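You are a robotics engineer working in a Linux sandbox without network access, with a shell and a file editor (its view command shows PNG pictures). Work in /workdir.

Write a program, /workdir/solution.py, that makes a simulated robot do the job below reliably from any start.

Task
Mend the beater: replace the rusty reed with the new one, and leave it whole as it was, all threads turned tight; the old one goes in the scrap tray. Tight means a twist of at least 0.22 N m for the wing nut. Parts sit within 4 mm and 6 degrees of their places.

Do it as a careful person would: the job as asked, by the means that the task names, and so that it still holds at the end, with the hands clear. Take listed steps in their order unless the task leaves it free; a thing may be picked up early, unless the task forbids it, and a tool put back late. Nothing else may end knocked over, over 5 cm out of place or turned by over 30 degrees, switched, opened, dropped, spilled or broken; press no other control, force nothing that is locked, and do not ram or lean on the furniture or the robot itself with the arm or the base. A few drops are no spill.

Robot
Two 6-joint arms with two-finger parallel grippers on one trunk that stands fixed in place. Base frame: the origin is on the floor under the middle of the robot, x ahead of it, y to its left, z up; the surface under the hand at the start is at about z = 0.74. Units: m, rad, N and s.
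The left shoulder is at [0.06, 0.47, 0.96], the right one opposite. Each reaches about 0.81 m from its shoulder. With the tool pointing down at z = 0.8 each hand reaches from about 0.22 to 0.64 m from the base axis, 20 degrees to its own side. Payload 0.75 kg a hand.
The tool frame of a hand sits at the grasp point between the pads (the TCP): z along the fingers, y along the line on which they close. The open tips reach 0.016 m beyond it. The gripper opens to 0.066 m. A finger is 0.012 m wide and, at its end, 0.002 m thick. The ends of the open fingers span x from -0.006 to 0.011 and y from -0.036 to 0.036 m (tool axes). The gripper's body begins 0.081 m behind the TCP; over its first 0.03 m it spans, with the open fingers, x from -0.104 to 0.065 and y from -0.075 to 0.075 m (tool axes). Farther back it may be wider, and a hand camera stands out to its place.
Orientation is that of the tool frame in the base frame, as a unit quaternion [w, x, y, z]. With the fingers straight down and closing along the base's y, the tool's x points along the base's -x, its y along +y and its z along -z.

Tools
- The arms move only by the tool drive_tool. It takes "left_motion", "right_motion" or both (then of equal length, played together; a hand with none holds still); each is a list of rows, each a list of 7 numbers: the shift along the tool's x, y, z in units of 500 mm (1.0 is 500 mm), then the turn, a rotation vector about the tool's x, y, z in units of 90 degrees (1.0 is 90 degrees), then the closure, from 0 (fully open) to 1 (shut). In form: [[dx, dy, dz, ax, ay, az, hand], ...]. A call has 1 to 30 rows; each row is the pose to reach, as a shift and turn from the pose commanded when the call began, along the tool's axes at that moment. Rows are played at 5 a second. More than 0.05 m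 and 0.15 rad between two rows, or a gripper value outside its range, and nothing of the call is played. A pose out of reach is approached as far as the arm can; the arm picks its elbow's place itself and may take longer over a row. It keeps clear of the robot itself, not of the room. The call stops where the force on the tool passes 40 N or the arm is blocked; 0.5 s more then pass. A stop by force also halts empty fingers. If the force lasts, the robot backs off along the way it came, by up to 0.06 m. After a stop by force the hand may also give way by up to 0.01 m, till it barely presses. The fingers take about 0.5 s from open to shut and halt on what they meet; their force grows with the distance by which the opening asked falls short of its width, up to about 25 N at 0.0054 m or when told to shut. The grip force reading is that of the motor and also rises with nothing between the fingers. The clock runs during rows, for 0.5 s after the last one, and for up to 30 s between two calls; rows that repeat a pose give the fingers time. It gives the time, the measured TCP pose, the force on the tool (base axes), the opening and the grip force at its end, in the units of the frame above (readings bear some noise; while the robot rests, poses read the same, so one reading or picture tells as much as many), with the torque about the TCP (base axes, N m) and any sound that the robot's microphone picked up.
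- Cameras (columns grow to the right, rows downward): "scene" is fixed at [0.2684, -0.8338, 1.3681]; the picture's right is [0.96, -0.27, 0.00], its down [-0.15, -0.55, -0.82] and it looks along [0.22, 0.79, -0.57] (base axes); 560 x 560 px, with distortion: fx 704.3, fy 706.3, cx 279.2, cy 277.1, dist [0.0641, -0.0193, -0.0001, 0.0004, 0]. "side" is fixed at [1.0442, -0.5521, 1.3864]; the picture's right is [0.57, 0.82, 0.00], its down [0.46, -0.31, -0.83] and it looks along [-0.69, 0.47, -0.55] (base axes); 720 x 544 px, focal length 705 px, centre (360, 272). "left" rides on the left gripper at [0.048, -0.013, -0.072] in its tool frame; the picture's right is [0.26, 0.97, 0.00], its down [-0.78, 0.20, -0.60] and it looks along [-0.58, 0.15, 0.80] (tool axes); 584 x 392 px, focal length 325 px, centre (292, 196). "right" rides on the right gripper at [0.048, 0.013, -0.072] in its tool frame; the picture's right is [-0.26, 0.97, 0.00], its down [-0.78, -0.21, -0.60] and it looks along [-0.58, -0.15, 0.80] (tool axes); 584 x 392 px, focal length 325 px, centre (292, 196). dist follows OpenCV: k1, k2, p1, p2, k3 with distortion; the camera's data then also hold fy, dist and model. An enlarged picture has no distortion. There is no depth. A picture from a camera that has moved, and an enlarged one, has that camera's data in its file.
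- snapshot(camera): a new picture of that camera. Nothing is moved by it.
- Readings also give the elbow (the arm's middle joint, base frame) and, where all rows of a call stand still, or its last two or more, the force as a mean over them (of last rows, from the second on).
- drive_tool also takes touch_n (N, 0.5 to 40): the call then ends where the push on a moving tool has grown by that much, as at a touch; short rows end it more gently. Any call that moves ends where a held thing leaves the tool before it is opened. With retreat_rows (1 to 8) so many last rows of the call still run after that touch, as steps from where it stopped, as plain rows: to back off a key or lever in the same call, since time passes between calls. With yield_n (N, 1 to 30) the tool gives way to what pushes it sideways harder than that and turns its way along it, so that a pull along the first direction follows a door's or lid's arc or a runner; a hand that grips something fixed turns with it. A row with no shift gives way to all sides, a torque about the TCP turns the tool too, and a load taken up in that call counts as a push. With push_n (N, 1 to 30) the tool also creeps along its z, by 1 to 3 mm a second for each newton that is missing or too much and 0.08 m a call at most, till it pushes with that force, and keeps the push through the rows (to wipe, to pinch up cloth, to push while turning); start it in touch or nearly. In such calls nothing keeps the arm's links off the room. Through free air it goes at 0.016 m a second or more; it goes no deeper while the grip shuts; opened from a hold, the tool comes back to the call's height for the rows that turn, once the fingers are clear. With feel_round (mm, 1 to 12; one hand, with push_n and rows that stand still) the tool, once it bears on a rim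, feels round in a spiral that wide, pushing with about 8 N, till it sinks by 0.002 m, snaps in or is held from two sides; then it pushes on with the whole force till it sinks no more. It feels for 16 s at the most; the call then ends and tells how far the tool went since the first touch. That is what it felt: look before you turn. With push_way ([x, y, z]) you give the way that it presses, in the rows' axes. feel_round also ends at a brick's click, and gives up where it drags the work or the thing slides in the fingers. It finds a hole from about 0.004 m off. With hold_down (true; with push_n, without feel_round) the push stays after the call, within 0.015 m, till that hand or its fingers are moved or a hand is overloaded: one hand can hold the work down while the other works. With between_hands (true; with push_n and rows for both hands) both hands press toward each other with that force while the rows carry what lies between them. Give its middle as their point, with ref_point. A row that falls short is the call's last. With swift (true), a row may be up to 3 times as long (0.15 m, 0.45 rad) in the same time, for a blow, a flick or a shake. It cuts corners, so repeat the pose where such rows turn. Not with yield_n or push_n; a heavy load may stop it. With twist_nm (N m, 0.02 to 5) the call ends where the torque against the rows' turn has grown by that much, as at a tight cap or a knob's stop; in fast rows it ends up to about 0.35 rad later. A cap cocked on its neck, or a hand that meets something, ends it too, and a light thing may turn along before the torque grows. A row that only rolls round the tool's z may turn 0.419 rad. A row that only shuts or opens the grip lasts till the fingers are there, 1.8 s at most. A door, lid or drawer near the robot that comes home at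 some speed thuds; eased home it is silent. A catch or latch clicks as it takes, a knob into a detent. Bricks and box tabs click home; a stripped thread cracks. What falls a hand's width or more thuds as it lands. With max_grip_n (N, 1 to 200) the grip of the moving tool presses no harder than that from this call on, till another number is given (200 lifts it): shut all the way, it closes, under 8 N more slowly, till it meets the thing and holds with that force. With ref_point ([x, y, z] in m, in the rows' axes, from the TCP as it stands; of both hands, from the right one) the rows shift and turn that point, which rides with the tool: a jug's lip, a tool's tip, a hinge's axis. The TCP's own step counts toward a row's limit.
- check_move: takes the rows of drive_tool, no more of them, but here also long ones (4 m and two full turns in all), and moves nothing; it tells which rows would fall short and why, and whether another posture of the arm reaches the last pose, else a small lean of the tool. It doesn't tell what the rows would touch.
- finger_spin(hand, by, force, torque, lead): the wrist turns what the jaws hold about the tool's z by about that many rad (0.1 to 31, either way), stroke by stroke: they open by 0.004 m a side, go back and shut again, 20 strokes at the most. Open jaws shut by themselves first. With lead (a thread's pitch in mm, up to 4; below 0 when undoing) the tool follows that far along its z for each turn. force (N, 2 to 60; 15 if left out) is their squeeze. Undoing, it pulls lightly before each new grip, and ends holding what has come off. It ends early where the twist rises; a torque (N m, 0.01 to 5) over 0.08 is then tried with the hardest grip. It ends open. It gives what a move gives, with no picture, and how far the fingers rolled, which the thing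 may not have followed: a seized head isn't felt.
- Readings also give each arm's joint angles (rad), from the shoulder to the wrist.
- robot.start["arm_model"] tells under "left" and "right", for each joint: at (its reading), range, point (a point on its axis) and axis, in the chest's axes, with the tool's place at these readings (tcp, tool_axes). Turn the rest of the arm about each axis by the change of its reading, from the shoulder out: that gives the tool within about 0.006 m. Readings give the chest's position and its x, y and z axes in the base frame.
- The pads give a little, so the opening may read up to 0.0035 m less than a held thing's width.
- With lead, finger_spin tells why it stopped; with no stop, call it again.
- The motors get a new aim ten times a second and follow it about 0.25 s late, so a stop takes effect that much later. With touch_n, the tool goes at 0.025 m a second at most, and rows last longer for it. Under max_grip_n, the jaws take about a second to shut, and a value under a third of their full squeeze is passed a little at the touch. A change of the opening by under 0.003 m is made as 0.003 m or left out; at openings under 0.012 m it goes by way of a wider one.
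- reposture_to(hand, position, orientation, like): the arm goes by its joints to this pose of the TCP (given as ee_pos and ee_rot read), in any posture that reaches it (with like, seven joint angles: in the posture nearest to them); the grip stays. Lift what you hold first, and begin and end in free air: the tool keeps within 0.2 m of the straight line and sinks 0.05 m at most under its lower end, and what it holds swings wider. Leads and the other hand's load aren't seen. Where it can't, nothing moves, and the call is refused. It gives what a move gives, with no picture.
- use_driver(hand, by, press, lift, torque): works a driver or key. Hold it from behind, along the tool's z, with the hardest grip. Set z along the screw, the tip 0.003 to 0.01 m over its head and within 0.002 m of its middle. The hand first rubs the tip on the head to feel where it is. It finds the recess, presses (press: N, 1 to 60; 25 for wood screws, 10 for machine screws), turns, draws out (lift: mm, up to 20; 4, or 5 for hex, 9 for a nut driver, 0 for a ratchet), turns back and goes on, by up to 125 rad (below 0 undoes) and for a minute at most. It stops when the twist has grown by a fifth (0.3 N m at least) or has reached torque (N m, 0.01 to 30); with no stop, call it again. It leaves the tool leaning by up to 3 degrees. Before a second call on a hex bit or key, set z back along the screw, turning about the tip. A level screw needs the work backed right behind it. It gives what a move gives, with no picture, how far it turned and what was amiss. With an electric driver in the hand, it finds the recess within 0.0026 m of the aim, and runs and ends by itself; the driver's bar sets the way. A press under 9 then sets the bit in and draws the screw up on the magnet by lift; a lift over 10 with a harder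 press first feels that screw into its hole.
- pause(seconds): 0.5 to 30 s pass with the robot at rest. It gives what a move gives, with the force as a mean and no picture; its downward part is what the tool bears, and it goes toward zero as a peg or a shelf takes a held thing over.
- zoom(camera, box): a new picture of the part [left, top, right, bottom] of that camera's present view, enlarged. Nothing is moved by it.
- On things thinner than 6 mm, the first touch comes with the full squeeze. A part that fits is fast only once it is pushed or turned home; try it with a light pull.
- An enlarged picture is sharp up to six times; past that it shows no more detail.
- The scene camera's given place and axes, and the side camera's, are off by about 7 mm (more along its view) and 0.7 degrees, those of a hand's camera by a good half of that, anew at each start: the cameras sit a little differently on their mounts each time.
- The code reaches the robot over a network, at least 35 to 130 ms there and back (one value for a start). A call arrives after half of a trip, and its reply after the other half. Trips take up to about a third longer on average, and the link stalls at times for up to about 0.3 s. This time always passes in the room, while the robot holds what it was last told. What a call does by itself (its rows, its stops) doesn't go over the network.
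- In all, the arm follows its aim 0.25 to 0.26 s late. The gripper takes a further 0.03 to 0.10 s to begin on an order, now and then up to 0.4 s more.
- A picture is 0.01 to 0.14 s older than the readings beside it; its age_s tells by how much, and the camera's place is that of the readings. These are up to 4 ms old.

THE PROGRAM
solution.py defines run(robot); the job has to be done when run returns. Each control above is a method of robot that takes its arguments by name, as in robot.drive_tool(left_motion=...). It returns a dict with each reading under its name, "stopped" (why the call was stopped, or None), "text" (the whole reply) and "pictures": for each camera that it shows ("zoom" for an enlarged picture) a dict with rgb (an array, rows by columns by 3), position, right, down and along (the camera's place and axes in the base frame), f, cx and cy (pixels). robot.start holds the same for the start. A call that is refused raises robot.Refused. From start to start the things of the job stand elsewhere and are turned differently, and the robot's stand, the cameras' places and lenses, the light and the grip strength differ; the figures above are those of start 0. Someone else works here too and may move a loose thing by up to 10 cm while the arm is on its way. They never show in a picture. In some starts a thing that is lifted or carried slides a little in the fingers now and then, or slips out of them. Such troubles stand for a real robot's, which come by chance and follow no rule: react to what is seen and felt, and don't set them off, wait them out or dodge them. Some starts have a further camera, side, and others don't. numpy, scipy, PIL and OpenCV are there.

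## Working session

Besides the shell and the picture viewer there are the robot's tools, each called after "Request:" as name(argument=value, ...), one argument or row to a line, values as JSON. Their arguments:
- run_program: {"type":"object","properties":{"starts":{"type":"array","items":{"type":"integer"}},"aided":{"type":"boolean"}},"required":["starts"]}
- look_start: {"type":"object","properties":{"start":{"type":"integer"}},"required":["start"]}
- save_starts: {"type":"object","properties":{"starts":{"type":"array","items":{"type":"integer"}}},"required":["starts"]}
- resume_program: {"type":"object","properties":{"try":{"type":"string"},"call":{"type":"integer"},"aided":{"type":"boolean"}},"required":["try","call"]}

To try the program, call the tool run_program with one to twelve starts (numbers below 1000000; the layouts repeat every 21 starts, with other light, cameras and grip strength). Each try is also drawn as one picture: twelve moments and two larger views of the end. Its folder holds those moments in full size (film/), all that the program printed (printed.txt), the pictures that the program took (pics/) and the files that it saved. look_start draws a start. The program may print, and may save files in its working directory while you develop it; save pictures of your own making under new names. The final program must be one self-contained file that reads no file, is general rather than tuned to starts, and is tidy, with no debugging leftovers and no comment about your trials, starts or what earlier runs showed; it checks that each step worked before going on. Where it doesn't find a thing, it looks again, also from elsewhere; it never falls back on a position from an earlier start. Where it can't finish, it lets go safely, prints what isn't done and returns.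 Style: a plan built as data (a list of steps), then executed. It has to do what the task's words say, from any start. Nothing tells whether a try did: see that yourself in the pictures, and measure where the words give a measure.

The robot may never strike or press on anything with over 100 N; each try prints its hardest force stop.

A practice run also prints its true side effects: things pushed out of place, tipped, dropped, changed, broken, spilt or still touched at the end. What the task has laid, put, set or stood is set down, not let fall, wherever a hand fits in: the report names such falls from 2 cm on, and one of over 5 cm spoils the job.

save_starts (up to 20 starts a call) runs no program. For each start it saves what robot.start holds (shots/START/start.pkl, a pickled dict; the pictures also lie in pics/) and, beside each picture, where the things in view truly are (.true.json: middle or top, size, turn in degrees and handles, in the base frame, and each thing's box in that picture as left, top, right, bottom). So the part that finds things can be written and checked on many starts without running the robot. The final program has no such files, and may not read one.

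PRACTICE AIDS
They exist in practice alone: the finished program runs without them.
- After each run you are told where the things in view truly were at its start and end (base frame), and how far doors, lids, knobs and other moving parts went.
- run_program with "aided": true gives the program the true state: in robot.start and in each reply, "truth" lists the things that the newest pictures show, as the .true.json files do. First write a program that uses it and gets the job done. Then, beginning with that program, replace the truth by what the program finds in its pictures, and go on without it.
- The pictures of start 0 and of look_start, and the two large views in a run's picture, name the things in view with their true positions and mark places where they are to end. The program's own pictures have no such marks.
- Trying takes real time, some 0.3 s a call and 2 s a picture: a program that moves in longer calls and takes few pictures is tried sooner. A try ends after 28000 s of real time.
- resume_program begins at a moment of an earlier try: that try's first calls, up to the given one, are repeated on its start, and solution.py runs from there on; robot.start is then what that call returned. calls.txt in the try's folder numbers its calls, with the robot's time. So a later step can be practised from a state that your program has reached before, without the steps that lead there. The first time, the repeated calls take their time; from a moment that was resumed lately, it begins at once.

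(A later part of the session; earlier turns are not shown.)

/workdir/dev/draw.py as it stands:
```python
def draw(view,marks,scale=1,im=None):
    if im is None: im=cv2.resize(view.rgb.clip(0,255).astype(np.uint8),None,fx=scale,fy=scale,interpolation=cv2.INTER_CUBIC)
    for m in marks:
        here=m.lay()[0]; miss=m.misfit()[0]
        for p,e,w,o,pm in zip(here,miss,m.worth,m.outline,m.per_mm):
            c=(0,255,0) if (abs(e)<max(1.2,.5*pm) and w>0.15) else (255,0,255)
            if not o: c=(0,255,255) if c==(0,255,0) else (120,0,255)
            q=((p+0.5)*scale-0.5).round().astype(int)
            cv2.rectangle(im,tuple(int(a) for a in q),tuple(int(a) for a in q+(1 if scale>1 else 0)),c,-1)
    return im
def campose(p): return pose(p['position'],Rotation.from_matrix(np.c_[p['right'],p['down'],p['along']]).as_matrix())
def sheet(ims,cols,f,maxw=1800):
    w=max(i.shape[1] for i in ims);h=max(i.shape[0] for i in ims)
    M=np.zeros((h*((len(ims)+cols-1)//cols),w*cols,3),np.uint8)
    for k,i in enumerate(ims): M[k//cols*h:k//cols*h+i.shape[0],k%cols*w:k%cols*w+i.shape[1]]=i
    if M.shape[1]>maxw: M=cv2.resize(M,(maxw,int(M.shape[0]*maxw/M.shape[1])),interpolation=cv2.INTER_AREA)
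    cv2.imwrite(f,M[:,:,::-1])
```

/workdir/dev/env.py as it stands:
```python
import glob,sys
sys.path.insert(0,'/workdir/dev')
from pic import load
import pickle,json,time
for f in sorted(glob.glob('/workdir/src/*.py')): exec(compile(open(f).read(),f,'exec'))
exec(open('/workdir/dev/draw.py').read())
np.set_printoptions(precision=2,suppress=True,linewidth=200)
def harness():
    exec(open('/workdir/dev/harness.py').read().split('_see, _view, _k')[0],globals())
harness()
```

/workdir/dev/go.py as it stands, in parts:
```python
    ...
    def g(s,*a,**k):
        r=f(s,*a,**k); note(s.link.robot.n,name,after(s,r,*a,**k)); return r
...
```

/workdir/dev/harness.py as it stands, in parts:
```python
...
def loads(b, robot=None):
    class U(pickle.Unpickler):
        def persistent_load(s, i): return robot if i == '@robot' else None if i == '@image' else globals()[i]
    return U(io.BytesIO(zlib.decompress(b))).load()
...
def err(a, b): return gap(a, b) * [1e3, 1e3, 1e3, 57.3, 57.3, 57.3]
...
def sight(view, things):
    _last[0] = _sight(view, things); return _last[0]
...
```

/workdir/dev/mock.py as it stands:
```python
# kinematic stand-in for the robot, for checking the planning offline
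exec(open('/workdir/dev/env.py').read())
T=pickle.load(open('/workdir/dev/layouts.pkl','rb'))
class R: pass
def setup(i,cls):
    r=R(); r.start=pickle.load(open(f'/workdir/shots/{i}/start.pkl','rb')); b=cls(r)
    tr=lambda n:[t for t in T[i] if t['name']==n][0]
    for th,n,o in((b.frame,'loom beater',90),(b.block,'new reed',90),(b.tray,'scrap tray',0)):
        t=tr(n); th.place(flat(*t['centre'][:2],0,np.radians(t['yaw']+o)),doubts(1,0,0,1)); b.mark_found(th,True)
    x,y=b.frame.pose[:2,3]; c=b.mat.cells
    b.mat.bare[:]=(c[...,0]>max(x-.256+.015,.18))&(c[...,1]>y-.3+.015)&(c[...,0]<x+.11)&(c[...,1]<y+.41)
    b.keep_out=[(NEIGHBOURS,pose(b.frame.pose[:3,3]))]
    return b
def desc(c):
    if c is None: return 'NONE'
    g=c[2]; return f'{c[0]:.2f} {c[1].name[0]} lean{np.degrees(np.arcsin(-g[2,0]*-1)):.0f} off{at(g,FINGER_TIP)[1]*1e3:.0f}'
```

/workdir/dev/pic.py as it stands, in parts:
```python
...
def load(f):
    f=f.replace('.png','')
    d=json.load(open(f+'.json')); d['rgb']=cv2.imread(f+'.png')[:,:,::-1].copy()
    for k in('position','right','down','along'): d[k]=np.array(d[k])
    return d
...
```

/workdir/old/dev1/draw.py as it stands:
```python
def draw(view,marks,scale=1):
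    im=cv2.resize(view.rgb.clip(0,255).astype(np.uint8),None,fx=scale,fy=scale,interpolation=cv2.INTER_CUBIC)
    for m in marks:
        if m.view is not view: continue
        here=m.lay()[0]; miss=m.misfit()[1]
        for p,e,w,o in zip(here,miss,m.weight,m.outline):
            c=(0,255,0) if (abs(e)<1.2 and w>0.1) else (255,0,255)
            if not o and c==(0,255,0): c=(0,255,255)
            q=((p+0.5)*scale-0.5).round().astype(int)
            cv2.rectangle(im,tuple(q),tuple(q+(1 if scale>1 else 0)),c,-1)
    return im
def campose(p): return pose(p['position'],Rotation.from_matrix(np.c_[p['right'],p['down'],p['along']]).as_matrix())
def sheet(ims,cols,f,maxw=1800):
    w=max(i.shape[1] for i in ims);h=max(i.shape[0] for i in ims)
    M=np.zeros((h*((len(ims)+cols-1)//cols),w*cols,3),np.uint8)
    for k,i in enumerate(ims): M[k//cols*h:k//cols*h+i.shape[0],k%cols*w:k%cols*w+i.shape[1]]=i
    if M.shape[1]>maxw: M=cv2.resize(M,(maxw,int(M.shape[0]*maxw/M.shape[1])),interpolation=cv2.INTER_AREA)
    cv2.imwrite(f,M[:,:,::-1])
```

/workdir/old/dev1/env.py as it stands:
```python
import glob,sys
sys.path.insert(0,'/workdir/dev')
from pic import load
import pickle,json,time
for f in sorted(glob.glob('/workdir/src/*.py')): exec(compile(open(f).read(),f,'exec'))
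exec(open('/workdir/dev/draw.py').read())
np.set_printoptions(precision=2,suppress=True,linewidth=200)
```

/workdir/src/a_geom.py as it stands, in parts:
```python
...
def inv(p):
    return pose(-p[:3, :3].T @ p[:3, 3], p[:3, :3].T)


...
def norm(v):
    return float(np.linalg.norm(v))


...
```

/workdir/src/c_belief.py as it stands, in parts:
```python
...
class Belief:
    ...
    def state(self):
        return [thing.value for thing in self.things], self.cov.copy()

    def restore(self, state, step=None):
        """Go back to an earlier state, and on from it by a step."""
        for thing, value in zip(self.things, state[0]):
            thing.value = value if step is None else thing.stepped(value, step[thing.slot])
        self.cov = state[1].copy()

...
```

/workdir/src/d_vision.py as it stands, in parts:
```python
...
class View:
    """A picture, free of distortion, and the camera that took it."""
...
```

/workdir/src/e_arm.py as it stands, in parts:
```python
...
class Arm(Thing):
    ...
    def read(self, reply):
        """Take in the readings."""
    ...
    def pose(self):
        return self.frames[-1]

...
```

```bash
cd /workdir; cat dev/carry.py; python dev/carry.py runs/020_start{0,2,3,4,7,9,14,18} | cut -c1-230 | head -70
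```

```text
import pickle,sys,numpy as np
from scipy.spatial.transform import Rotation as Ro
np.set_printoptions(precision=1,suppress=True,linewidth=220)
for d in sys.argv[1:]:
    L=pickle.load(open(d+'/log.pkl','rb')); print(d)
    for n,name,k,r in L:
        if name!='drive_tool': continue
        s='left' if 'left_motion' in k else 'right'
        if r[s+'_gripper_force']<5 and not r['stopped']: continue
        rows=np.array(k[s+'_motion'])
        if abs(rows[-1,5])>1: continue
        p=np.array(r[s+'_ee_pos']); w,x,y,z=r[s+'_ee_rot']; R=Ro.from_quat([x,y,z,w]).as_matrix()
        c=[t for t in r.get('truth',[]) if t['name'] in('wing nut','new reed','rusty reed','reed cap')]
        if not c: continue
        t=min(c,key=lambda t:np.linalg.norm(np.array(t['centre'])-p))
        print(n,s[0],f"t{r['clock']:.1f} rows{len(rows)}",p*1e3,t['name'],R.T@(np.array(t['centre'])-p)*1e3,t['yaw'],t['tilt'],'w',r[s+'_width'],r[s+'_gripper_force'],'STOP' if r['stopped'] else '',r.get('heard',''))
runs/020_start0
46 r t110.8 rows4 [ 511.3 -150.5  870.1] reed cap [4.5 0.3 7.1] -90.0 0 w 0.0338 25.0  
47 r t114.7 rows16 [ 440.8 -131.1  870.4] reed cap [4.8 0.8 7.4] -92.0 1 w 0.0338 24.9  
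48 r t118.9 rows18 [360.8 -98.2 870.9] reed cap [4.7 0.8 7.9] -92.0 1 w 0.0338 25.2  
49 r t120.0 rows2 [360.5 -98.2 870.9] reed cap [4.8 0.5 7.9] -92.0 1 w 0.0338 24.9  
111 r t257.8 rows4 [ 356.2 -234.2  901.3] wing nut [-1.9 -0.1  9.3] -129.0 3 w 0.039 20.0  
112 r t259.6 rows6 [ 357.2 -234.2  931.3] wing nut [-1.9 -0.   9.3] -129.0 4 w 0.039 20.6  
114 r t267.1 rows19 [ 426.9 -293.1  790.9] wing nut [-1.1 -0.2  8.9] 179.0 1 w 0.039 20.4  
116 r t270.2 rows5 [ 423.9 -294.5  765.6] wing nut [-0.6 -0.2  9.6] 179.0 1 w 0.039 20.7  
117 r t271.6 rows4 [ 424.6 -294.   759.9] wing nut [-1.1  0.5  8.9] 179.0 1 w 0.039 19.8  
129 l t297.0 rows6 [371.2  22.  897.1] wing nut [-1.2  1.6 12.1] -30.0 0 w 0.039 20.3  
161 l t382.5 rows4 [373.2  22.3 896.1] wing nut [-0.6  2.   5.1] -30.0 0 w 0.0372 24.6  
162 l t384.4 rows6 [373.1  21.7 925.5] wing nut [-1.2  2.3  4.5] -30.0 0 w 0.0372 24.8  
165 l t397.9 rows12 [303.2  80.4 786.9] wing nut [ 1.4 -3.8  4.9] 90.0 1 w 0.0372 24.1  
167 l t400.7 rows5 [301.1  83.1 758.5] wing nut [ 1.5 -4.   5.5] 90.0 0 w 0.0372 24.4  
168 l t402.1 rows4 [304.4  79.3 756.4] wing nut [ 1.2 -3.8  4.4] 90.0 1 w 0.0372 24.5  
181 r t430.7 rows4 [ 366.1 -103.4  870.5] reed cap [1.2 0.1 7.4] -93.0 0 w 0.0338 25.6  
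182 r t433.3 rows10 [ 366.9 -103.   921.1] reed cap [1.5 0.9 6.9] -93.0 0 w 0.0338 25.1  
184 r t438.7 rows12 [ 470.6 -104.3  789.8] reed cap [1.3 0.6 7.7] -93.0 0 w 0.0338 24.7  
186 r t441.7 rows5 [ 468.5 -103.8  763.3] reed cap [1.7 0.5 7.1] -93.0 0 w 0.0338 24.8  
187 r t443.1 rows4 [ 469.9 -103.8  759.5] reed cap [1.8 0.9 7.3] -93.0 0 w 0.0338 24.8  
203 l t475.6 rows4 [363.8 -86.7 838.5] rusty reed [-8.2  1.8 29.2] -93.0 0 w 0.0073 24.8  
204 l t481.3 rows25 [319.8 -82.4 935.4] rusty reed [-8.6  0.9 30.1] -93.0 0 w 0.0073 25.6  
206 l t490.6 rows26 [489.  146.3 853.3] rusty reed [-6.8  4.9 34.8] -3.0 19 w 0.0073 25.0  
208 l t497.5 rows6 [489.1 145.1 820. ] rusty reed [-7.1  6.1 35.4] -3.0 20 w 0.0073 24.9  
209 l t499.0 rows4 [488.6 145.1 813.1] rusty reed [-6.7  5.9 35.3] -3.0 20 w 0.0073 25.3  
221 r t526.3 rows4 [ 491.5 -390.1  816.9] new reed [ 3.3  0.8 21.9] -9.0 0 w 0.0065 25.1  
222 r t528.5 rows8 [ 490.2 -390.6  854.8] new reed [ 2.7  0.4 21.9] -9.0 1 w 0.0065 24.6  
224 r t537.5 rows28 [ 321.5 -105.8  943.2] new reed [ 3.8 -0.5 22.2] -93.0 0 w 0.0065 25.0  
226 r t544.3 rows8 [ 366.7 -111.   926. ] new reed [ 4.1 -0.6 22. ] -93.0 1 w 0.0065 25.0  
228 r t549.1 rows2 [ 366.5 -109.1  922.8] new reed [ 4.3 -0.4 22.8] -93.0 1 w 0.0065 24.6  
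231 r t561.7 rows9 [ 366.6 -108.8  921.7] new reed [ 4.7 -0.6 21.7] -93.0 0 w 0.0065 24.7  
232 r t564.1 rows9 [ 365.3 -109.3  921.3] new reed [ 4.1 -1.1 22.3] -93.0 0 w 0.0065 25.1  
235 r t571.6 rows6 [ 365.7 -108.3  910.7] new reed [ 4.1 -0.6 21.7] -93.0 0 w 0.0065 24.9  
238 r t584.3 rows13 [ 365.6 -107.4  855.7] new reed [ 4.2 -0.5 21.7] -93.0 0 w 0.0065 24.9  
241 r t596.1 rows2 [ 365.3 -108.4  852.2] new reed [ 4.3 -0.1 22.2] -93.0 0 w 0.0065 24.3  
242 r t597.1 rows2 [ 367.1 -107.   851.8] new reed [ 3.7 -0.  21.9] -93.0 1 w 0.0065 24.8  
243 r t598.1 rows2 [ 366.  -108.   851.6] new reed [ 4.7 -0.9 21.7] -93.0 1 w 0.0065 25.0  
244 r t599.3 rows2 [ 365.2 -108.8  851.9] new reed [ 3.6 -0.8 22. ] -93.0 1 w 0.0065 25.3  
247 r t610.6 rows6 [ 367.1 -106.2  843.9] new reed [ 3.7 -1.  22. ] -93.0 2 w 0.0065 24.9  
250 r t621.2 rows3 [ 366.7 -107.   837.4] new reed [ 3.2 -0.7 22.5] -93.0 1 w 0.0065 24.9  
268 r t658.9 rows4 [ 471.  -103.   757.6] reed cap [ 2.2 -0.1  5.2] -93.0 0 w 0.0338 24.6  
269 r t661.6 rows10 [ 470.  -104.9  804.1] reed cap [1.4 0.9 6. ] -93.0 1 w 0.0338 25.2  
271 r t668.1 rows15 [ 365.7 -103.8  921.1] reed cap [1.6 0.7 5.9] -93.0 1 w 0.0338 25.1  
273 r t672.0 rows2 [ 365.7 -105.6  917.4] reed cap [1.6 0.7 5.2] -93.0 0 w 0.0338 24.9  
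275 r t676.5 rows3 [ 365.2 -103.3  909.2] reed cap [1.8 0.1 4.9] -93.0 0 w 0.0338 25.2  
278 r t689.3 rows9 [ 365.  -103.5  908.6] reed cap [1.7 0.9 5.4] -93.0 0 w 0.0338 24.9  
281 r t697.9 rows6 [ 365.1 -103.1  897.9] reed cap [2.2 1.  5.6] -93.0 0 w 0.0338 25.4  
284 r t706.5 rows9 [ 365.1 -102.6  868.7] reed cap [1.6 0.  5.5] -93.0 0 w 0.0338 24.8  
296 r t738.3 rows4 [ 424.2 -294.8  756. ] wing nut [ 1.8 -0.2  5. ] 179.0 1 w 0.0372 23.7  
297 r t740.1 rows6 [ 425.  -295.   786.5] wing nut [2.  0.1 5.5] 179.0 1 w 0.0372 23.9  
299 r t746.6 rows18 [ 358.4 -231.8  928.3] wing nut [1.4 0.7 5.3] -93.0 0 w 0.0372 23.7  
301 r t752.0 rows2 [ 358.5 -233.5  925.5] wing nut [2.5 0.4 5.5] -94.0 1 w 0.0372 23.7  
303 r t758.5 rows5 [ 360.1 -232.6  909.6] wing nut [2.1 0.5 4.6] -94.0 0 w 0.0372 23.9  
306 r t768.8 rows9 [ 358.9 -235.   905.9] wing nut [1.9 0.8 4.9] -94.0 0 w 0.0372 23.4  
307 r t771.2 rows9 [ 360.3 -233.4  906.2] wing nut [2.3 1.2 5.3] -93.0 1 w 0.0372 23.3  
308 r t773.7 rows9 [ 358.9 -232.6  906.4] wing nut [1.8 0.5 4.4] -93.0 1 w 0.0372 23.5  
311 r t781.5 rows6 [ 359.3 -233.1  896.8] wing nut [2.2 0.9 4.9] -93.0 1 w 0.0369 23.2  
314 r t788.7 rows3 [ 359.  -233.5  895.4] wing nut [1.8 0.3 4.5] -93.0 0 w 0.0369 22.7  
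326 r t814.7 rows7 [ 357.7 -233.   895.5] wing nut [ 0.2 -0.6  4.5] -166.0 0 w 0.0372 24.5  
361 r t934.6 rows3 [ 350.1 -234.9  898.1] wing nut [ 0.7  0.7 13.1] -126.0 0 w 0.039 19.6  
362 r t935.8 rows3 [ 350.1 -234.9  898.1] wing nut [ 0.7  0.6 13.1] -129.0 0 w 0.039 20.0  
363 r t937.1 rows3 [ 350.1 -234.9  898.1] wing nut [ 0.8  0.6 13.1] -132.0 0 w 0.039 20.4  
364 r t938.3 rows3 [ 350.1 -234.9  898.1] wing nut [ 0.8  0.6 13.1] -135.0 0 w 0.039 19.5  
365 r t939.5 rows3 [ 350.1 -234.9  898.1] wing nut [ 0.8  0.5 13.1] -136.0 0 w 0.039 19.9  
366 r t940.8 rows3 [ 350.  -234.9  898.1] wing nut [ 0.8  0.5 13.1] -139.0 0 w 0.039 24.3  
367 r t941.6 rows1 [ 350.  -234.9  898.1] wing nut [ 0.8  0.5 13.1] -139.0 0 w 0.039 24.6  
378 l t971.4 rows4 [306.1  81.  756.2] wing nut [ 0.7 -4.   4.2] 91.0 4 w 0.0369 23.0  
379 l t973.2 rows6 [306.7  82.1 785.6] wing nut [ 1.  -3.9  4.7] 91.0 4 w 0.0369 22.3  
381 l t979.2 rows14 [373.3  18.9 926.9] wing nut [ 0.1 -3.3  4.8] 84.0 2 w 0.0369 22.9  Traceback (most recent call last):
  File "/workdir/dev/carry.py", line 16, in <module>
    print(n,s[0],f"t{r['clock']:.1f} rows{len(rows)}",p*1e3,t['name'],R.T@(np.array(t['centre'])-p)*1e3,t['yaw'],t['tilt'],'w',r[s+'_width'],r[s+'_gripper_force'],'STOP' if r['stopped'] else '',r.get('heard',''))
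    ~~~~~^^^^^^^^^^^^^^^^^^^^^^^^^^^^^^^^^^^^^^^^^^^^^^^^^^^^^^^^^^^^^^^^^^^^^^^^^^^^^^^^^^^^^^^^^^^^^^^^^^^^^^^^^^^^^^^^^^^^^^^^^^^^^^^^^^^^^^^^^^^^^^^^^^^^^^^^^^^^^^^^^^^^^^^^^^^^^^^^^^^^^^^^^^^^^^^^^^^^^^^^^^^
BrokenPipeError: [Errno 32] Broken pipe
```

```bash
cd /workdir; cat > dev/slips.py <<'E'
# in-hand jumps and things that moved by themselves
import pickle,sys,numpy as np
from scipy.spatial.transform import Rotation as Ro
np.set_printoptions(precision=0,suppress=True,linewidth=220)
N=('wing nut','new reed','rusty reed','reed cap')
for d in sys.argv[1:]:
    L=pickle.load(open(d+'/log.pkl','rb')); out=[]; last={}; g=0
    for n,name,k,r in L:
        if name!='drive_tool': continue
        s='left' if 'left_motion' in k else 'right'; rows=np.array(k[s+'_motion']); g=max(g,r[s+'_gripper_force'])
        held=r[s+'_gripper_force']>5 and 'twist_nm' not in k
        p=np.array(r[s+'_ee_pos']); w,x,y,z=r[s+'_ee_rot']; R=Ro.from_quat([x,y,z,w]).as_matrix()
        c=[t for t in r.get('truth',[]) if t['name'] in N and (s not in last or t['name']==last[s][0])]
        if not c or not(held or (r['stopped'] and s in last)) or abs(rows[-1,6]-.5303)<.001: last.pop(s,None); continue
        t=min(c,key=lambda t:np.linalg.norm(np.array(t['centre'])-p)); o=R.T@(np.array(t['centre'])-p)*1e3
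        if s in last and (abs(o[2]-last[s][1][2])>3.5 or abs(r[s+'_width']-last[s][2])>.0009 or abs(o[0]-last[s][1][0])>6):
            out.append(f"{n}{s[0]} {t['name'][-6:]} z{last[s][3]*1e3:.0f}-{p[2]*1e3:.0f} d{o-last[s][1]} w{last[s][2]*1e3:.0f}>{r[s+'_width']*1e3:.0f} tilt{t['tilt']}")
        last[s]=(t['name'],o,r[s+'_width'],p[2])
    print(d[5:],f'grip{g:.0f}','; '.join(out[:7]))
E
python dev/slips.py runs/020_start{0,2,3,4,7,9,14,18} runs/010*
```

```text
020_start0 grip26 206l y reed z935-853 d[2. 4. 5.] w7>7 tilt19
020_start2 grip26 204l y reed z856-824 d[ 6. -0.  0.] w8>8 tilt10
020_start3 grip30 211l y reed z945-983 d[11.  3. -0.] w7>7 tilt14
020_start4 grip32 176l ng nut z928-788 d[11.  1. -1.] w38>38 tilt3; 216l y reed z949-853 d[-5. -7. -4.] w8>8 tilt19; 253r w reed z912-874 d[-9.  1. -4.] w7>6 tilt22; 256r w reed z874-858 d[  6.  -1. -14.] w6>4 tilt21
020_start7 grip30 
020_start9 grip25 
020_start14 grip33 195r ed cap z921-790 d[ 0. -2.  5.] w34>34 tilt1; 215l y reed z838-940 d[-34.  -4.  12.] w8>7 tilt32; 218l y reed z1013-906 d[-31.  -5. -19.] w8>4 tilt66
020_start18 grip34 334r ng nut z906-899 d[-1. -0. -4.] w38>36 tilt13; 359r ng nut z900-894 d[-3. -2. -1.] w35>28 tilt64
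010_start1 grip33 195l y reed z963-869 d[ 6. -0.  3.] w11>11 tilt20; 213r w reed z840-881 d[-0. 46. 71.] w11>3 tilt112
010_start19 grip33 184l ed cap z916-924 d[   8. -142.  743.] w34>25 tilt87
010_start6 grip33 218r w reed z840-871 d[14.  1. 28.] w11>4 tilt0
```

```bash
cd /workdir; export OMP_NUM_THREADS=1 OPENBLAS_NUM_THREADS=1; cat /tmp/a4.py | head -20; cp /tmp/a4.py dev/a4.py; cp /tmp/t5.py dev/t5.py; cat > dev/seen.py <<'E'
exec(open('/workdir/dev/env.py').read())
import os
def seen(tag):
    "bench, view and things of a recorded look: '020_start9/see0243_102'"
    f=glob.glob(f'/workdir/runs/{tag}*.pkl')[0]; b,cam,things=loads(open(f,'rb').read()); d,n=os.path.dirname(f),os.path.basename(f)[3:7]
    v=View.__new__(View); v.camera=cam; _,v.focal,v.centre=pickle.load(open(f'{d}/v{n}.pkl','rb'))
    v.rgb=cv2.imread(f'{d}/v{n}.png')[:,:,::-1].astype(np.float32); v.size=np.array(v.rgb.shape[1::-1]); v.blurred={}
    return b,v,things
def shown(b,v,g,scale=1):
    st=b.belief.state(); b.belief.restore(g.state); im=draw(v,g.marks,scale); b.belief.restore(st); return im
def moved(b,v,g,t):
    st=b.belief.state(); rel=inv(v.camera.pose)@t.pose; b.belief.restore(g.state); d=err(v.camera.pose@rel,t.pose); b.belief.restore(st); return d
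E
cat > /tmp/s1.py <<'E'
exec(open('/workdir/dev/seen.py').read())
ims=[]
for tag,(x,y) in (('020_start18/see0333_168',(290,200)),('020_start18/see0323_160',(280,110)),('020_start3/see0443_212',(295,200))):
    b,v,th=seen(tag); g=sight(v,th); m=g.marks[0]; print(g.count,g.share,(m.colours=='metal').sum(),(m.colours=='metal')[m.outline].sum())
    ims.append(shown(b,v,g,4)[(y-60)*4:(y+60)*4,(x-70)*4:(x+70)*4])
sheet(ims,3,'/tmp/m.png')
E
python /tmp/s1.py
```

```text
exec(open('/workdir/dev/env.py').read())
import glob
def getview(d,n,last=True):
    f=sorted(glob.glob(f'{d}/see{n:04d}_*.pkl'))[-1]; b,cam,th=loads(open(f,'rb').read())
    _,focal,centre=pickle.load(open(f'{d}/v{n:04d}.pkl','rb'))
    v=View(dict(f=focal[0],fy=focal[1],cx=centre[0]+.5,cy=centre[1]+.5,rgb=cv2.imread(f'{d}/v{n:04d}.png')[:,:,::-1]),cam); return b,v
def rect(v,p,xs,ys,z,s=10):
    gx,gy=np.meshgrid(np.arange(xs[0]*s,xs[1]*s)/s,np.arange(ys[0]*s,ys[1]*s)/s)
    im=v.read(v.pixels(at(p,np.dstack([gx,gy,gx*0+z])*MM))).clip(0,255).astype(np.uint8).copy()
    for x in range(xs[0],xs[1],1): cv2.line(im,((x-xs[0])*s,0),((x-xs[0])*s,20 if x%5==0 else 8),(255,0,0) if x==0 else (255,255,255),1)
    return im
if __name__=='__main__':
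    d='/workdir/runs/014_start6'
    b,v=getview(d,228); ims=[rect(v,b.frame.pose,(-25,25),(70,120),42.5)]
    b,v=getview(d,325); ims+=[rect(v,b.cap.pose,(-25,25),(s*129-25,s*129+25),24) for s in(1,-1)]
    sheet(ims,3,'/tmp/m.png')
    ims=[cv2.imread(f'{d}/v{n:04d}.png')[:,:,::-1] for n in (339,340,409,410,447,448)]
    sheet(ims,2,'/tmp/m2.png')
105 0.9619047619047619 11 11
129 1.0000000000000002 13 8
116 0.7241379310344828 21 17
```

View /tmp/m.png

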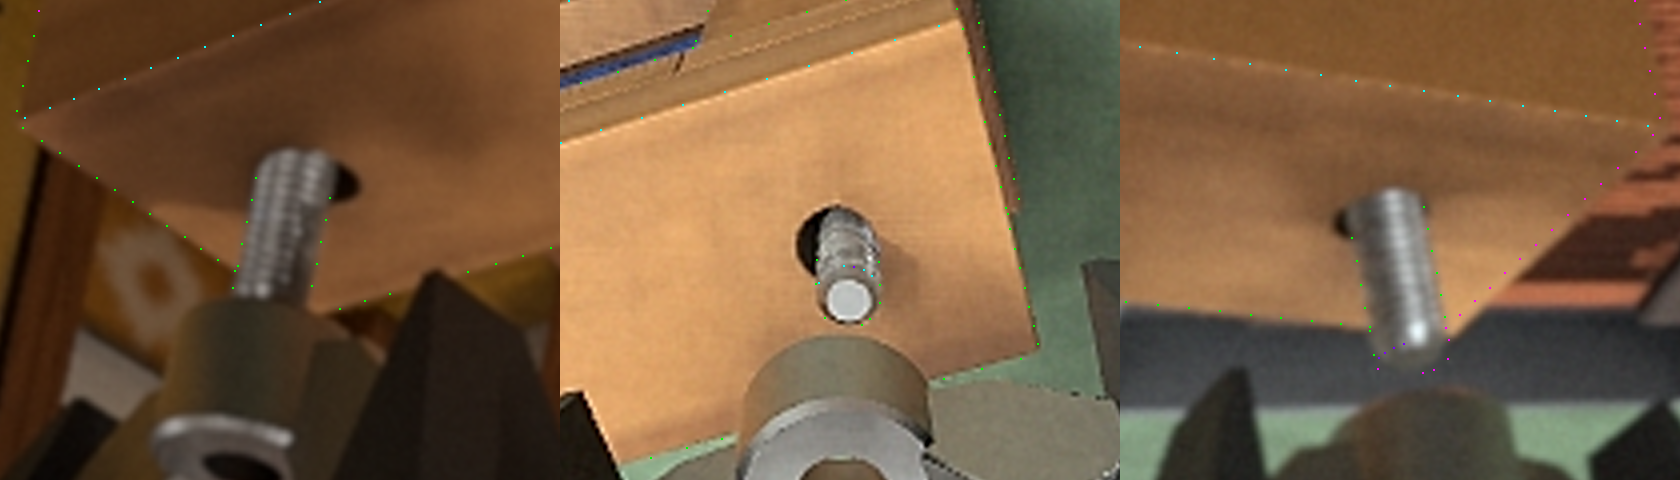

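```bash
cd /workdir; ls; wc -l src/* dev/*.py; cat build.py
```

```text
build.py
dev
mont.py
old
pics
runs
shots
solution.py
src
start0
summ.py
    89 src/a_geom.py
   102 src/b_shapes.py
    99 src/c_belief.py
   277 src/d_vision.py
   278 src/e_arm.py
   156 src/f_bench.py
   133 src/g_moves.py
   188 src/h_plans.py
   482 src/i_job.py
    39 src/z_run.py
    18 dev/a4.py
    27 dev/calib1.py
    32 dev/calib2.py
    16 dev/carry.py
    17 dev/draw.py
    29 dev/e1.py
    48 dev/e2.py
    43 dev/e3.py
    31 dev/e4.py
    18 dev/e5.py
    11 dev/e6.py
    22 dev/e7.py
    10 dev/env.py
    35 dev/go.py
    66 dev/harness.py
     9 dev/lg.py
    16 dev/mock.py
    14 dev/pic.py
    16 dev/rel.py
    12 dev/replay.py
    12 dev/seen.py
    45 dev/shapefit.py
    19 dev/slips.py
    32 dev/t5.py
    40 dev/xlib.py
  2481 total
import sys,glob,base64,re,os
src=''.join(open(f).read() for f in sorted(glob.glob('/workdir/src/*.py')))
if len(sys.argv)>1:
    src+=open('/workdir/dev/harness.py').read()+open('/workdir/dev/draw.py').read()
    if len(sys.argv)>2:
        src+='STATE=%r\n'%base64.b64encode(open(sys.argv[2],'rb').read()).decode()
        src+='N0=%s\n'%re.findall(r'_(\d+)\.pkl',sys.argv[2])[0]
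    else: src+='STATE=None\nN0=0\n'
    src+='LAST=%s\n'%os.environ.get('LAST','99')
    src+=open('/workdir/dev/'+sys.argv[1]).read()
open('/workdir/solution.py','w').write(src); compile(src,'s','exec'); print(len(src.splitlines()),'lines')
```

```bash
cd /workdir; cat src/a_geom.py src/b_shapes.py src/c_belief.py
```

```text
import functools
import itertools

import cv2
import numpy as np
from scipy.linalg import block_diag
from scipy.spatial import ConvexHull
from scipy.spatial.transform import Rotation

MM = 1e-3
DEG = np.pi / 180
X, Y, Z = np.eye(3)


class Trouble(Exception):
    """A step did not work."""


# ---------------------------------------------------------------- poses

def turn(vector):
    return cv2.Rodrigues(np.array(vector, float))[0]


def turn_of(matrix):
    return Rotation.from_matrix(matrix[:3, :3]).as_rotvec()


def pose(place=(0, 0, 0), axes=None):
    result = np.eye(4)
    result[:3, 3] = place
    if axes is not None:
        result[:3, :3] = axes
    return result


def turned(vector):
    return pose(axes=turn(vector))


def flat(x, y, z, yaw):
    return pose((x, y, z), turn(Z * yaw))


def inv(p):
    return pose(-p[:3, :3].T @ p[:3, 3], p[:3, :3].T)


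def at(p, points):
    return np.asarray(points, float) @ p[:3, :3].T + p[:3, 3]


def nudged(p, step):
    """The pose shifted by step[:3] and turned about its own origin by step[3:] (outer axes)."""
    return pose(p[:3, 3] + step[:3], turn(step[3:]) @ p[:3, :3])


def gap(a, b):
    """The step that takes pose a to pose b."""
    return np.r_[b[:3, 3] - a[:3, 3], turn_of(b[:3, :3] @ a[:3, :3].T)]


def raised(p, height):
    return pose(Z * height) @ p


def yaw_of(p):
    return np.arctan2(p[1, 0], p[0, 0])


def tilt_of(p):
    return np.arccos(np.clip(p[2, 2], -1, 1))


def wrapped(angle, period=2 * np.pi):
    return (angle + period / 2) % period - period / 2


def norm(v):
    return float(np.linalg.norm(v))


def unit(v):
    return v / np.maximum(np.linalg.norm(v, axis=-1, keepdims=True), 1e-12)


def doubts(across=0.0, up=0.0, tilt=0.0, yaw=0.0):
    """Standard deviations of a pose, from mm and degrees."""
    return np.array([across * MM, across * MM, up * MM, tilt * DEG, tilt * DEG, yaw * DEG])


# ---------------------------------------------------------------- shapes

class Part:
    """A convex piece: its planes, dots along its edges and, if it has a colour to be known by, those edges."""

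    def __init__(self, corners, colour=None, rounding=0.0):
        self.corners = np.asarray(corners, float) * MM
        self.colour, self.rounding = colour, rounding * MM
        hull = ConvexHull(self.corners)
        self.planes = np.unique(hull.equations.round(6), axis=0)
        edges = []
        for i, others in enumerate(hull.neighbors):
            for j in others:
                n1, n2 = hull.equations[i, :3], hull.equations[j, :3]
                if i < j and n1 @ n2 < 0.999:
                    a, b = set(hull.simplices[i]) & set(hull.simplices[j])
                    edges.append([self.corners[a], self.corners[b], n1, n2])
        self.edges = np.reshape(edges if colour else [], (-1, 4, 3))
        dots = np.concatenate([np.linspace(a, b, min(int(norm(b - a) / 0.018), 20) + 2) for a, b, _, _ in edges])
        self.dots = dots[np.unique((dots / 0.004).round(), axis=0, return_index=True)[1]]


class Solids:
    """Shapes at their poses, gathered to measure the room round them."""

    def __init__(self, solids):
        parts = [(part, where, back) for shape, where in solids for back in [inv(where)] for part in shape]
        self.planes = np.concatenate([part.planes @ back for part, _, back in parts])
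        self.firsts = np.cumsum([0] + [len(part.planes) for part, _, _ in parts[:-1]])
        self.dots = np.concatenate([at(where, part.dots) for part, where, _ in parts])
        self.low, self.high = self.dots.min(axis=0) - 0.04, self.dots.max(axis=0) + 0.04

    def distance(self, points):
        heights = self.planes[:, :3] @ points.T + self.planes[:, 3:]
        return np.maximum.reduceat(heights, self.firsts).min(initial=0.04)

    def room(self, other):
        """At least so far apart are the two; below zero they overlap."""
        return min(a.distance(b.dots[np.all((b.dots > a.low) & (b.dots < a.high), axis=1)])
                   for a, b in ((self, other), (other, self)))


def box(xs, ys, zs, colour=None, rounding=0.0):
    """A box from its spans in mm; a single number stands for plus and minus that much."""
    spans = [(-s, s) if np.isscalar(s) else s for s in (xs, ys, zs)]
    return Part(list(itertools.product(*spans)), colour, rounding)


def rod(radius, y, zs, colour):
    angles = np.linspace(0, 2 * np.pi, 20, endpoint=False)
    return Part([(radius * np.cos(a), y + radius * np.sin(a), z) for a in angles for z in zs], colour)


def bar(low, high, colour):
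    """One of a reed's two long bars, with its chamfers."""
    outline = [(6, low + 2), (6, high - 2), (4, high), (4, low)]
    return Part([(s * x, y, z) for x, z in outline for s in (-1, 1) for y in (-114, 114)], colour)


def reed_shape(colour):
    return [bar(0, 14, colour), bar(76, 90, colour), box(2, 112, (14, 76))]


def wing(side):
    outline = [(6, 3), (11.7, 3), (20, 11.5), (20, 18.1), (17.3, 20.9), (12.1, 20.9), (6, 11.7)]
    return Part([(x, side * y, z) for y, z in outline for x in (-1.9, 1.9)], "metal", 0.4)


def leaflet(foot, ys):
    return Part([(foot + x, y, z) for x, z in ((0, 0), (195, 275), (350, 275), (350, 0)) for y in ys])


def finger(side):
    """A finger in the tool's frame, with the hand shut."""
    def blade(*sections):
        return [(x, side * y, z) for xs, ys, z in sections for x in xs for y in ys]
    tip, middle = ((-1.4, 8.6), (-0.4, 1.1), 15.4), ((-15.2, 16.4), (3.2, 18.9), -25)
    return [Part(blade(tip, middle), "dark"), Part(blade(middle, ((-24, 26), (3, 27), -42), ((-24, 26), (3, 27), -70)))]


# The things of the job have their origin under their middle, y along their length and z up.
FRAME = [box(45, 150.2, (0, 16.3), "wood", 1.8),
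         box(17, 116, (16, 42.5), "wood", 0.6),
         box(17, (116, 142), (16, 111), "wood", 0.8),
         box(17, (-142, -116), (16, 111), "wood", 0.8),
         rod(3, 129, (111, 147), "metal"), rod(3, -129, (111, 147), "metal")]
CAP = [box(17, 146, (0, 24), "wood", 0.5)]
NUT = [rod(7.3, 0, (0, 11), "metal"), wing(1), wing(-1)]
BLOCK = [box(28, 70, (0, 10), "wood", 1), box(18.5, 70, (10, 28), "wood", 0.6)]
TRAY = [box(62.5, 135, (0, 25), "grey", 1)]

PALM = [box(25, 76, (-100, -72)), box(45, 38, (-215, -81)), box((-105, 66), 26, (-150, -81)),
        box((30, 68), 34, (-100, -62))]
LINKS = {1: [box((-35, 85), 45, (0, 335))], 2: [box(35, 40, (-30, 325))]}

# Room that the arms leave alone, from the table's top: the table and the robot's own stand, and,
# from where the beater is found, the leaflets that lean back behind it and the other work beyond the tray.
FURNITURE = [box((100, 1200), 1000, (-100, 0)), box((-250, 175), 620, (0, 97)), box((-250, -70), 70, (0, 800))]
NEIGHBOURS = [leaflet(105, (-400, 175)), leaflet(180, (175, 900)),
              box((-100, 300), (437, 900), (0, 140)), box((-260, 300), (415, 900), (0, 25))]


# ---------------------------------------------------------------- what is known, and how well

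class Belief:
    """One Gaussian over the errors of all poses: arms, cameras and things."""

    def __init__(self):
        self.things, self.cov = [], np.zeros((0, 0))

    def add(self, thing, doubt):
        thing.slot = slice(len(self.cov), len(self.cov) + len(doubt))
        self.cov = block_diag(self.cov, np.diag(np.square(doubt)))
        self.things.append(thing)

    def state(self):
        return [thing.value for thing in self.things], self.cov.copy()

    def restore(self, state, step=None):
        """Go back to an earlier state, and on from it by a step."""
        for thing, value in zip(self.things, state[0]):
            thing.value = value if step is None else thing.stepped(value, step[thing.slot])
        self.cov = state[1].copy()

    def measure(self, rates, change, doubt):
        """Take in that what changes with the errors at these rates has to change by so much."""
        gain = self.cov @ rates.T @ np.linalg.inv(rates @ self.cov @ rates.T + np.diag(np.square(doubt) + 1e-14))
        self.restore((self.state()[0], self.cov - gain @ rates @ self.cov), gain @ change)


class Thing:
    """A shape at an uncertain pose (its value) on the parent that carries it."""

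    def __init__(self, belief, name, shape=(), parent=None, value=np.eye(4), doubt=np.zeros(6)):
        self.belief, self.name, self.shape, self.parent, self.value = belief, name, shape, parent, value
        self.found = True
        belief.add(self, doubt)

    stepped = staticmethod(nudged)

    @property
    def pose(self):
        return self.parent.pose @ self.value if self.parent else self.value

    def own_rates(self):
        axes = self.parent.pose[:3, :3] if self.parent else np.eye(3)
        return np.block([[axes, np.cross(self.pose[:3, 3], axes.T).T], [0 * axes, axes]])

    def rates(self):
        """How it shifts (taken at the base's origin) and turns with each error."""
        rates = self.parent.rates() if self.parent else np.zeros((6, len(self.belief.cov)))
        rates[:, self.slot] = self.own_rates()
        return rates

    def rates_from(self, other):
        """The same as seen from another thing, with the shift taken at its own origin."""
        rates = self.rates() - other.rates()
        rates[:3] -= np.cross(self.pose[:3, 3], rates[3:].T).T
        return rates

    def spread_from(self, other):
        rates = self.rates_from(other)
        return np.sqrt(np.abs(np.diag(rates @ self.belief.cov @ rates.T)))

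    def hang_on(self, parent):
        """From now on it rides with this parent."""
        rates, value = self.rates(), inv(parent.pose) @ self.pose
        self.parent, self.value = parent, value
        change = np.eye(len(self.belief.cov))
        change[self.slot] = np.linalg.solve(self.own_rates(), rates - parent.rates())
        self.belief.cov = change @ self.belief.cov @ change.T

    def loosen(self, doubt, pivot=None):
        """It may have shifted and turned by so much, about its origin or a point of its parent."""
        root = np.diag(doubt)
        if pivot is not None:
            root[:3] += np.cross(root[3:].T, self.value[:3, 3] - pivot).T
        self.belief.cov[self.slot, self.slot] += root @ root.T

    def loosen_along_z(self, doubt):
        shift = np.r_[self.value[:3, 2] * doubt, 0, 0, 0]
        self.belief.cov[self.slot, self.slot] += np.outer(shift, shift)

    def place(self, value, doubt, parent=None):
        """Forget where it was: it is now at this pose on its parent."""
        self.parent, self.value = parent or self.parent, value
        self.belief.cov[self.slot] = self.belief.cov[:, self.slot] = 0
        self.loosen(doubt)

    def pin(self, value, doubt):
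        """Take it as measured that it is at this pose on its parent; inf leaves a direction open."""
        known = np.isfinite(doubt)
        self.belief.measure(np.eye(len(self.belief.cov))[self.slot][known], gap(self.value, value)[known], doubt[known])

    def solids(self):
        return [(self.shape, self.pose)] if self.shape and self.found else []

    def rides_on(self, other):
        return self is other or bool(self.parent and self.parent.rides_on(other))
```

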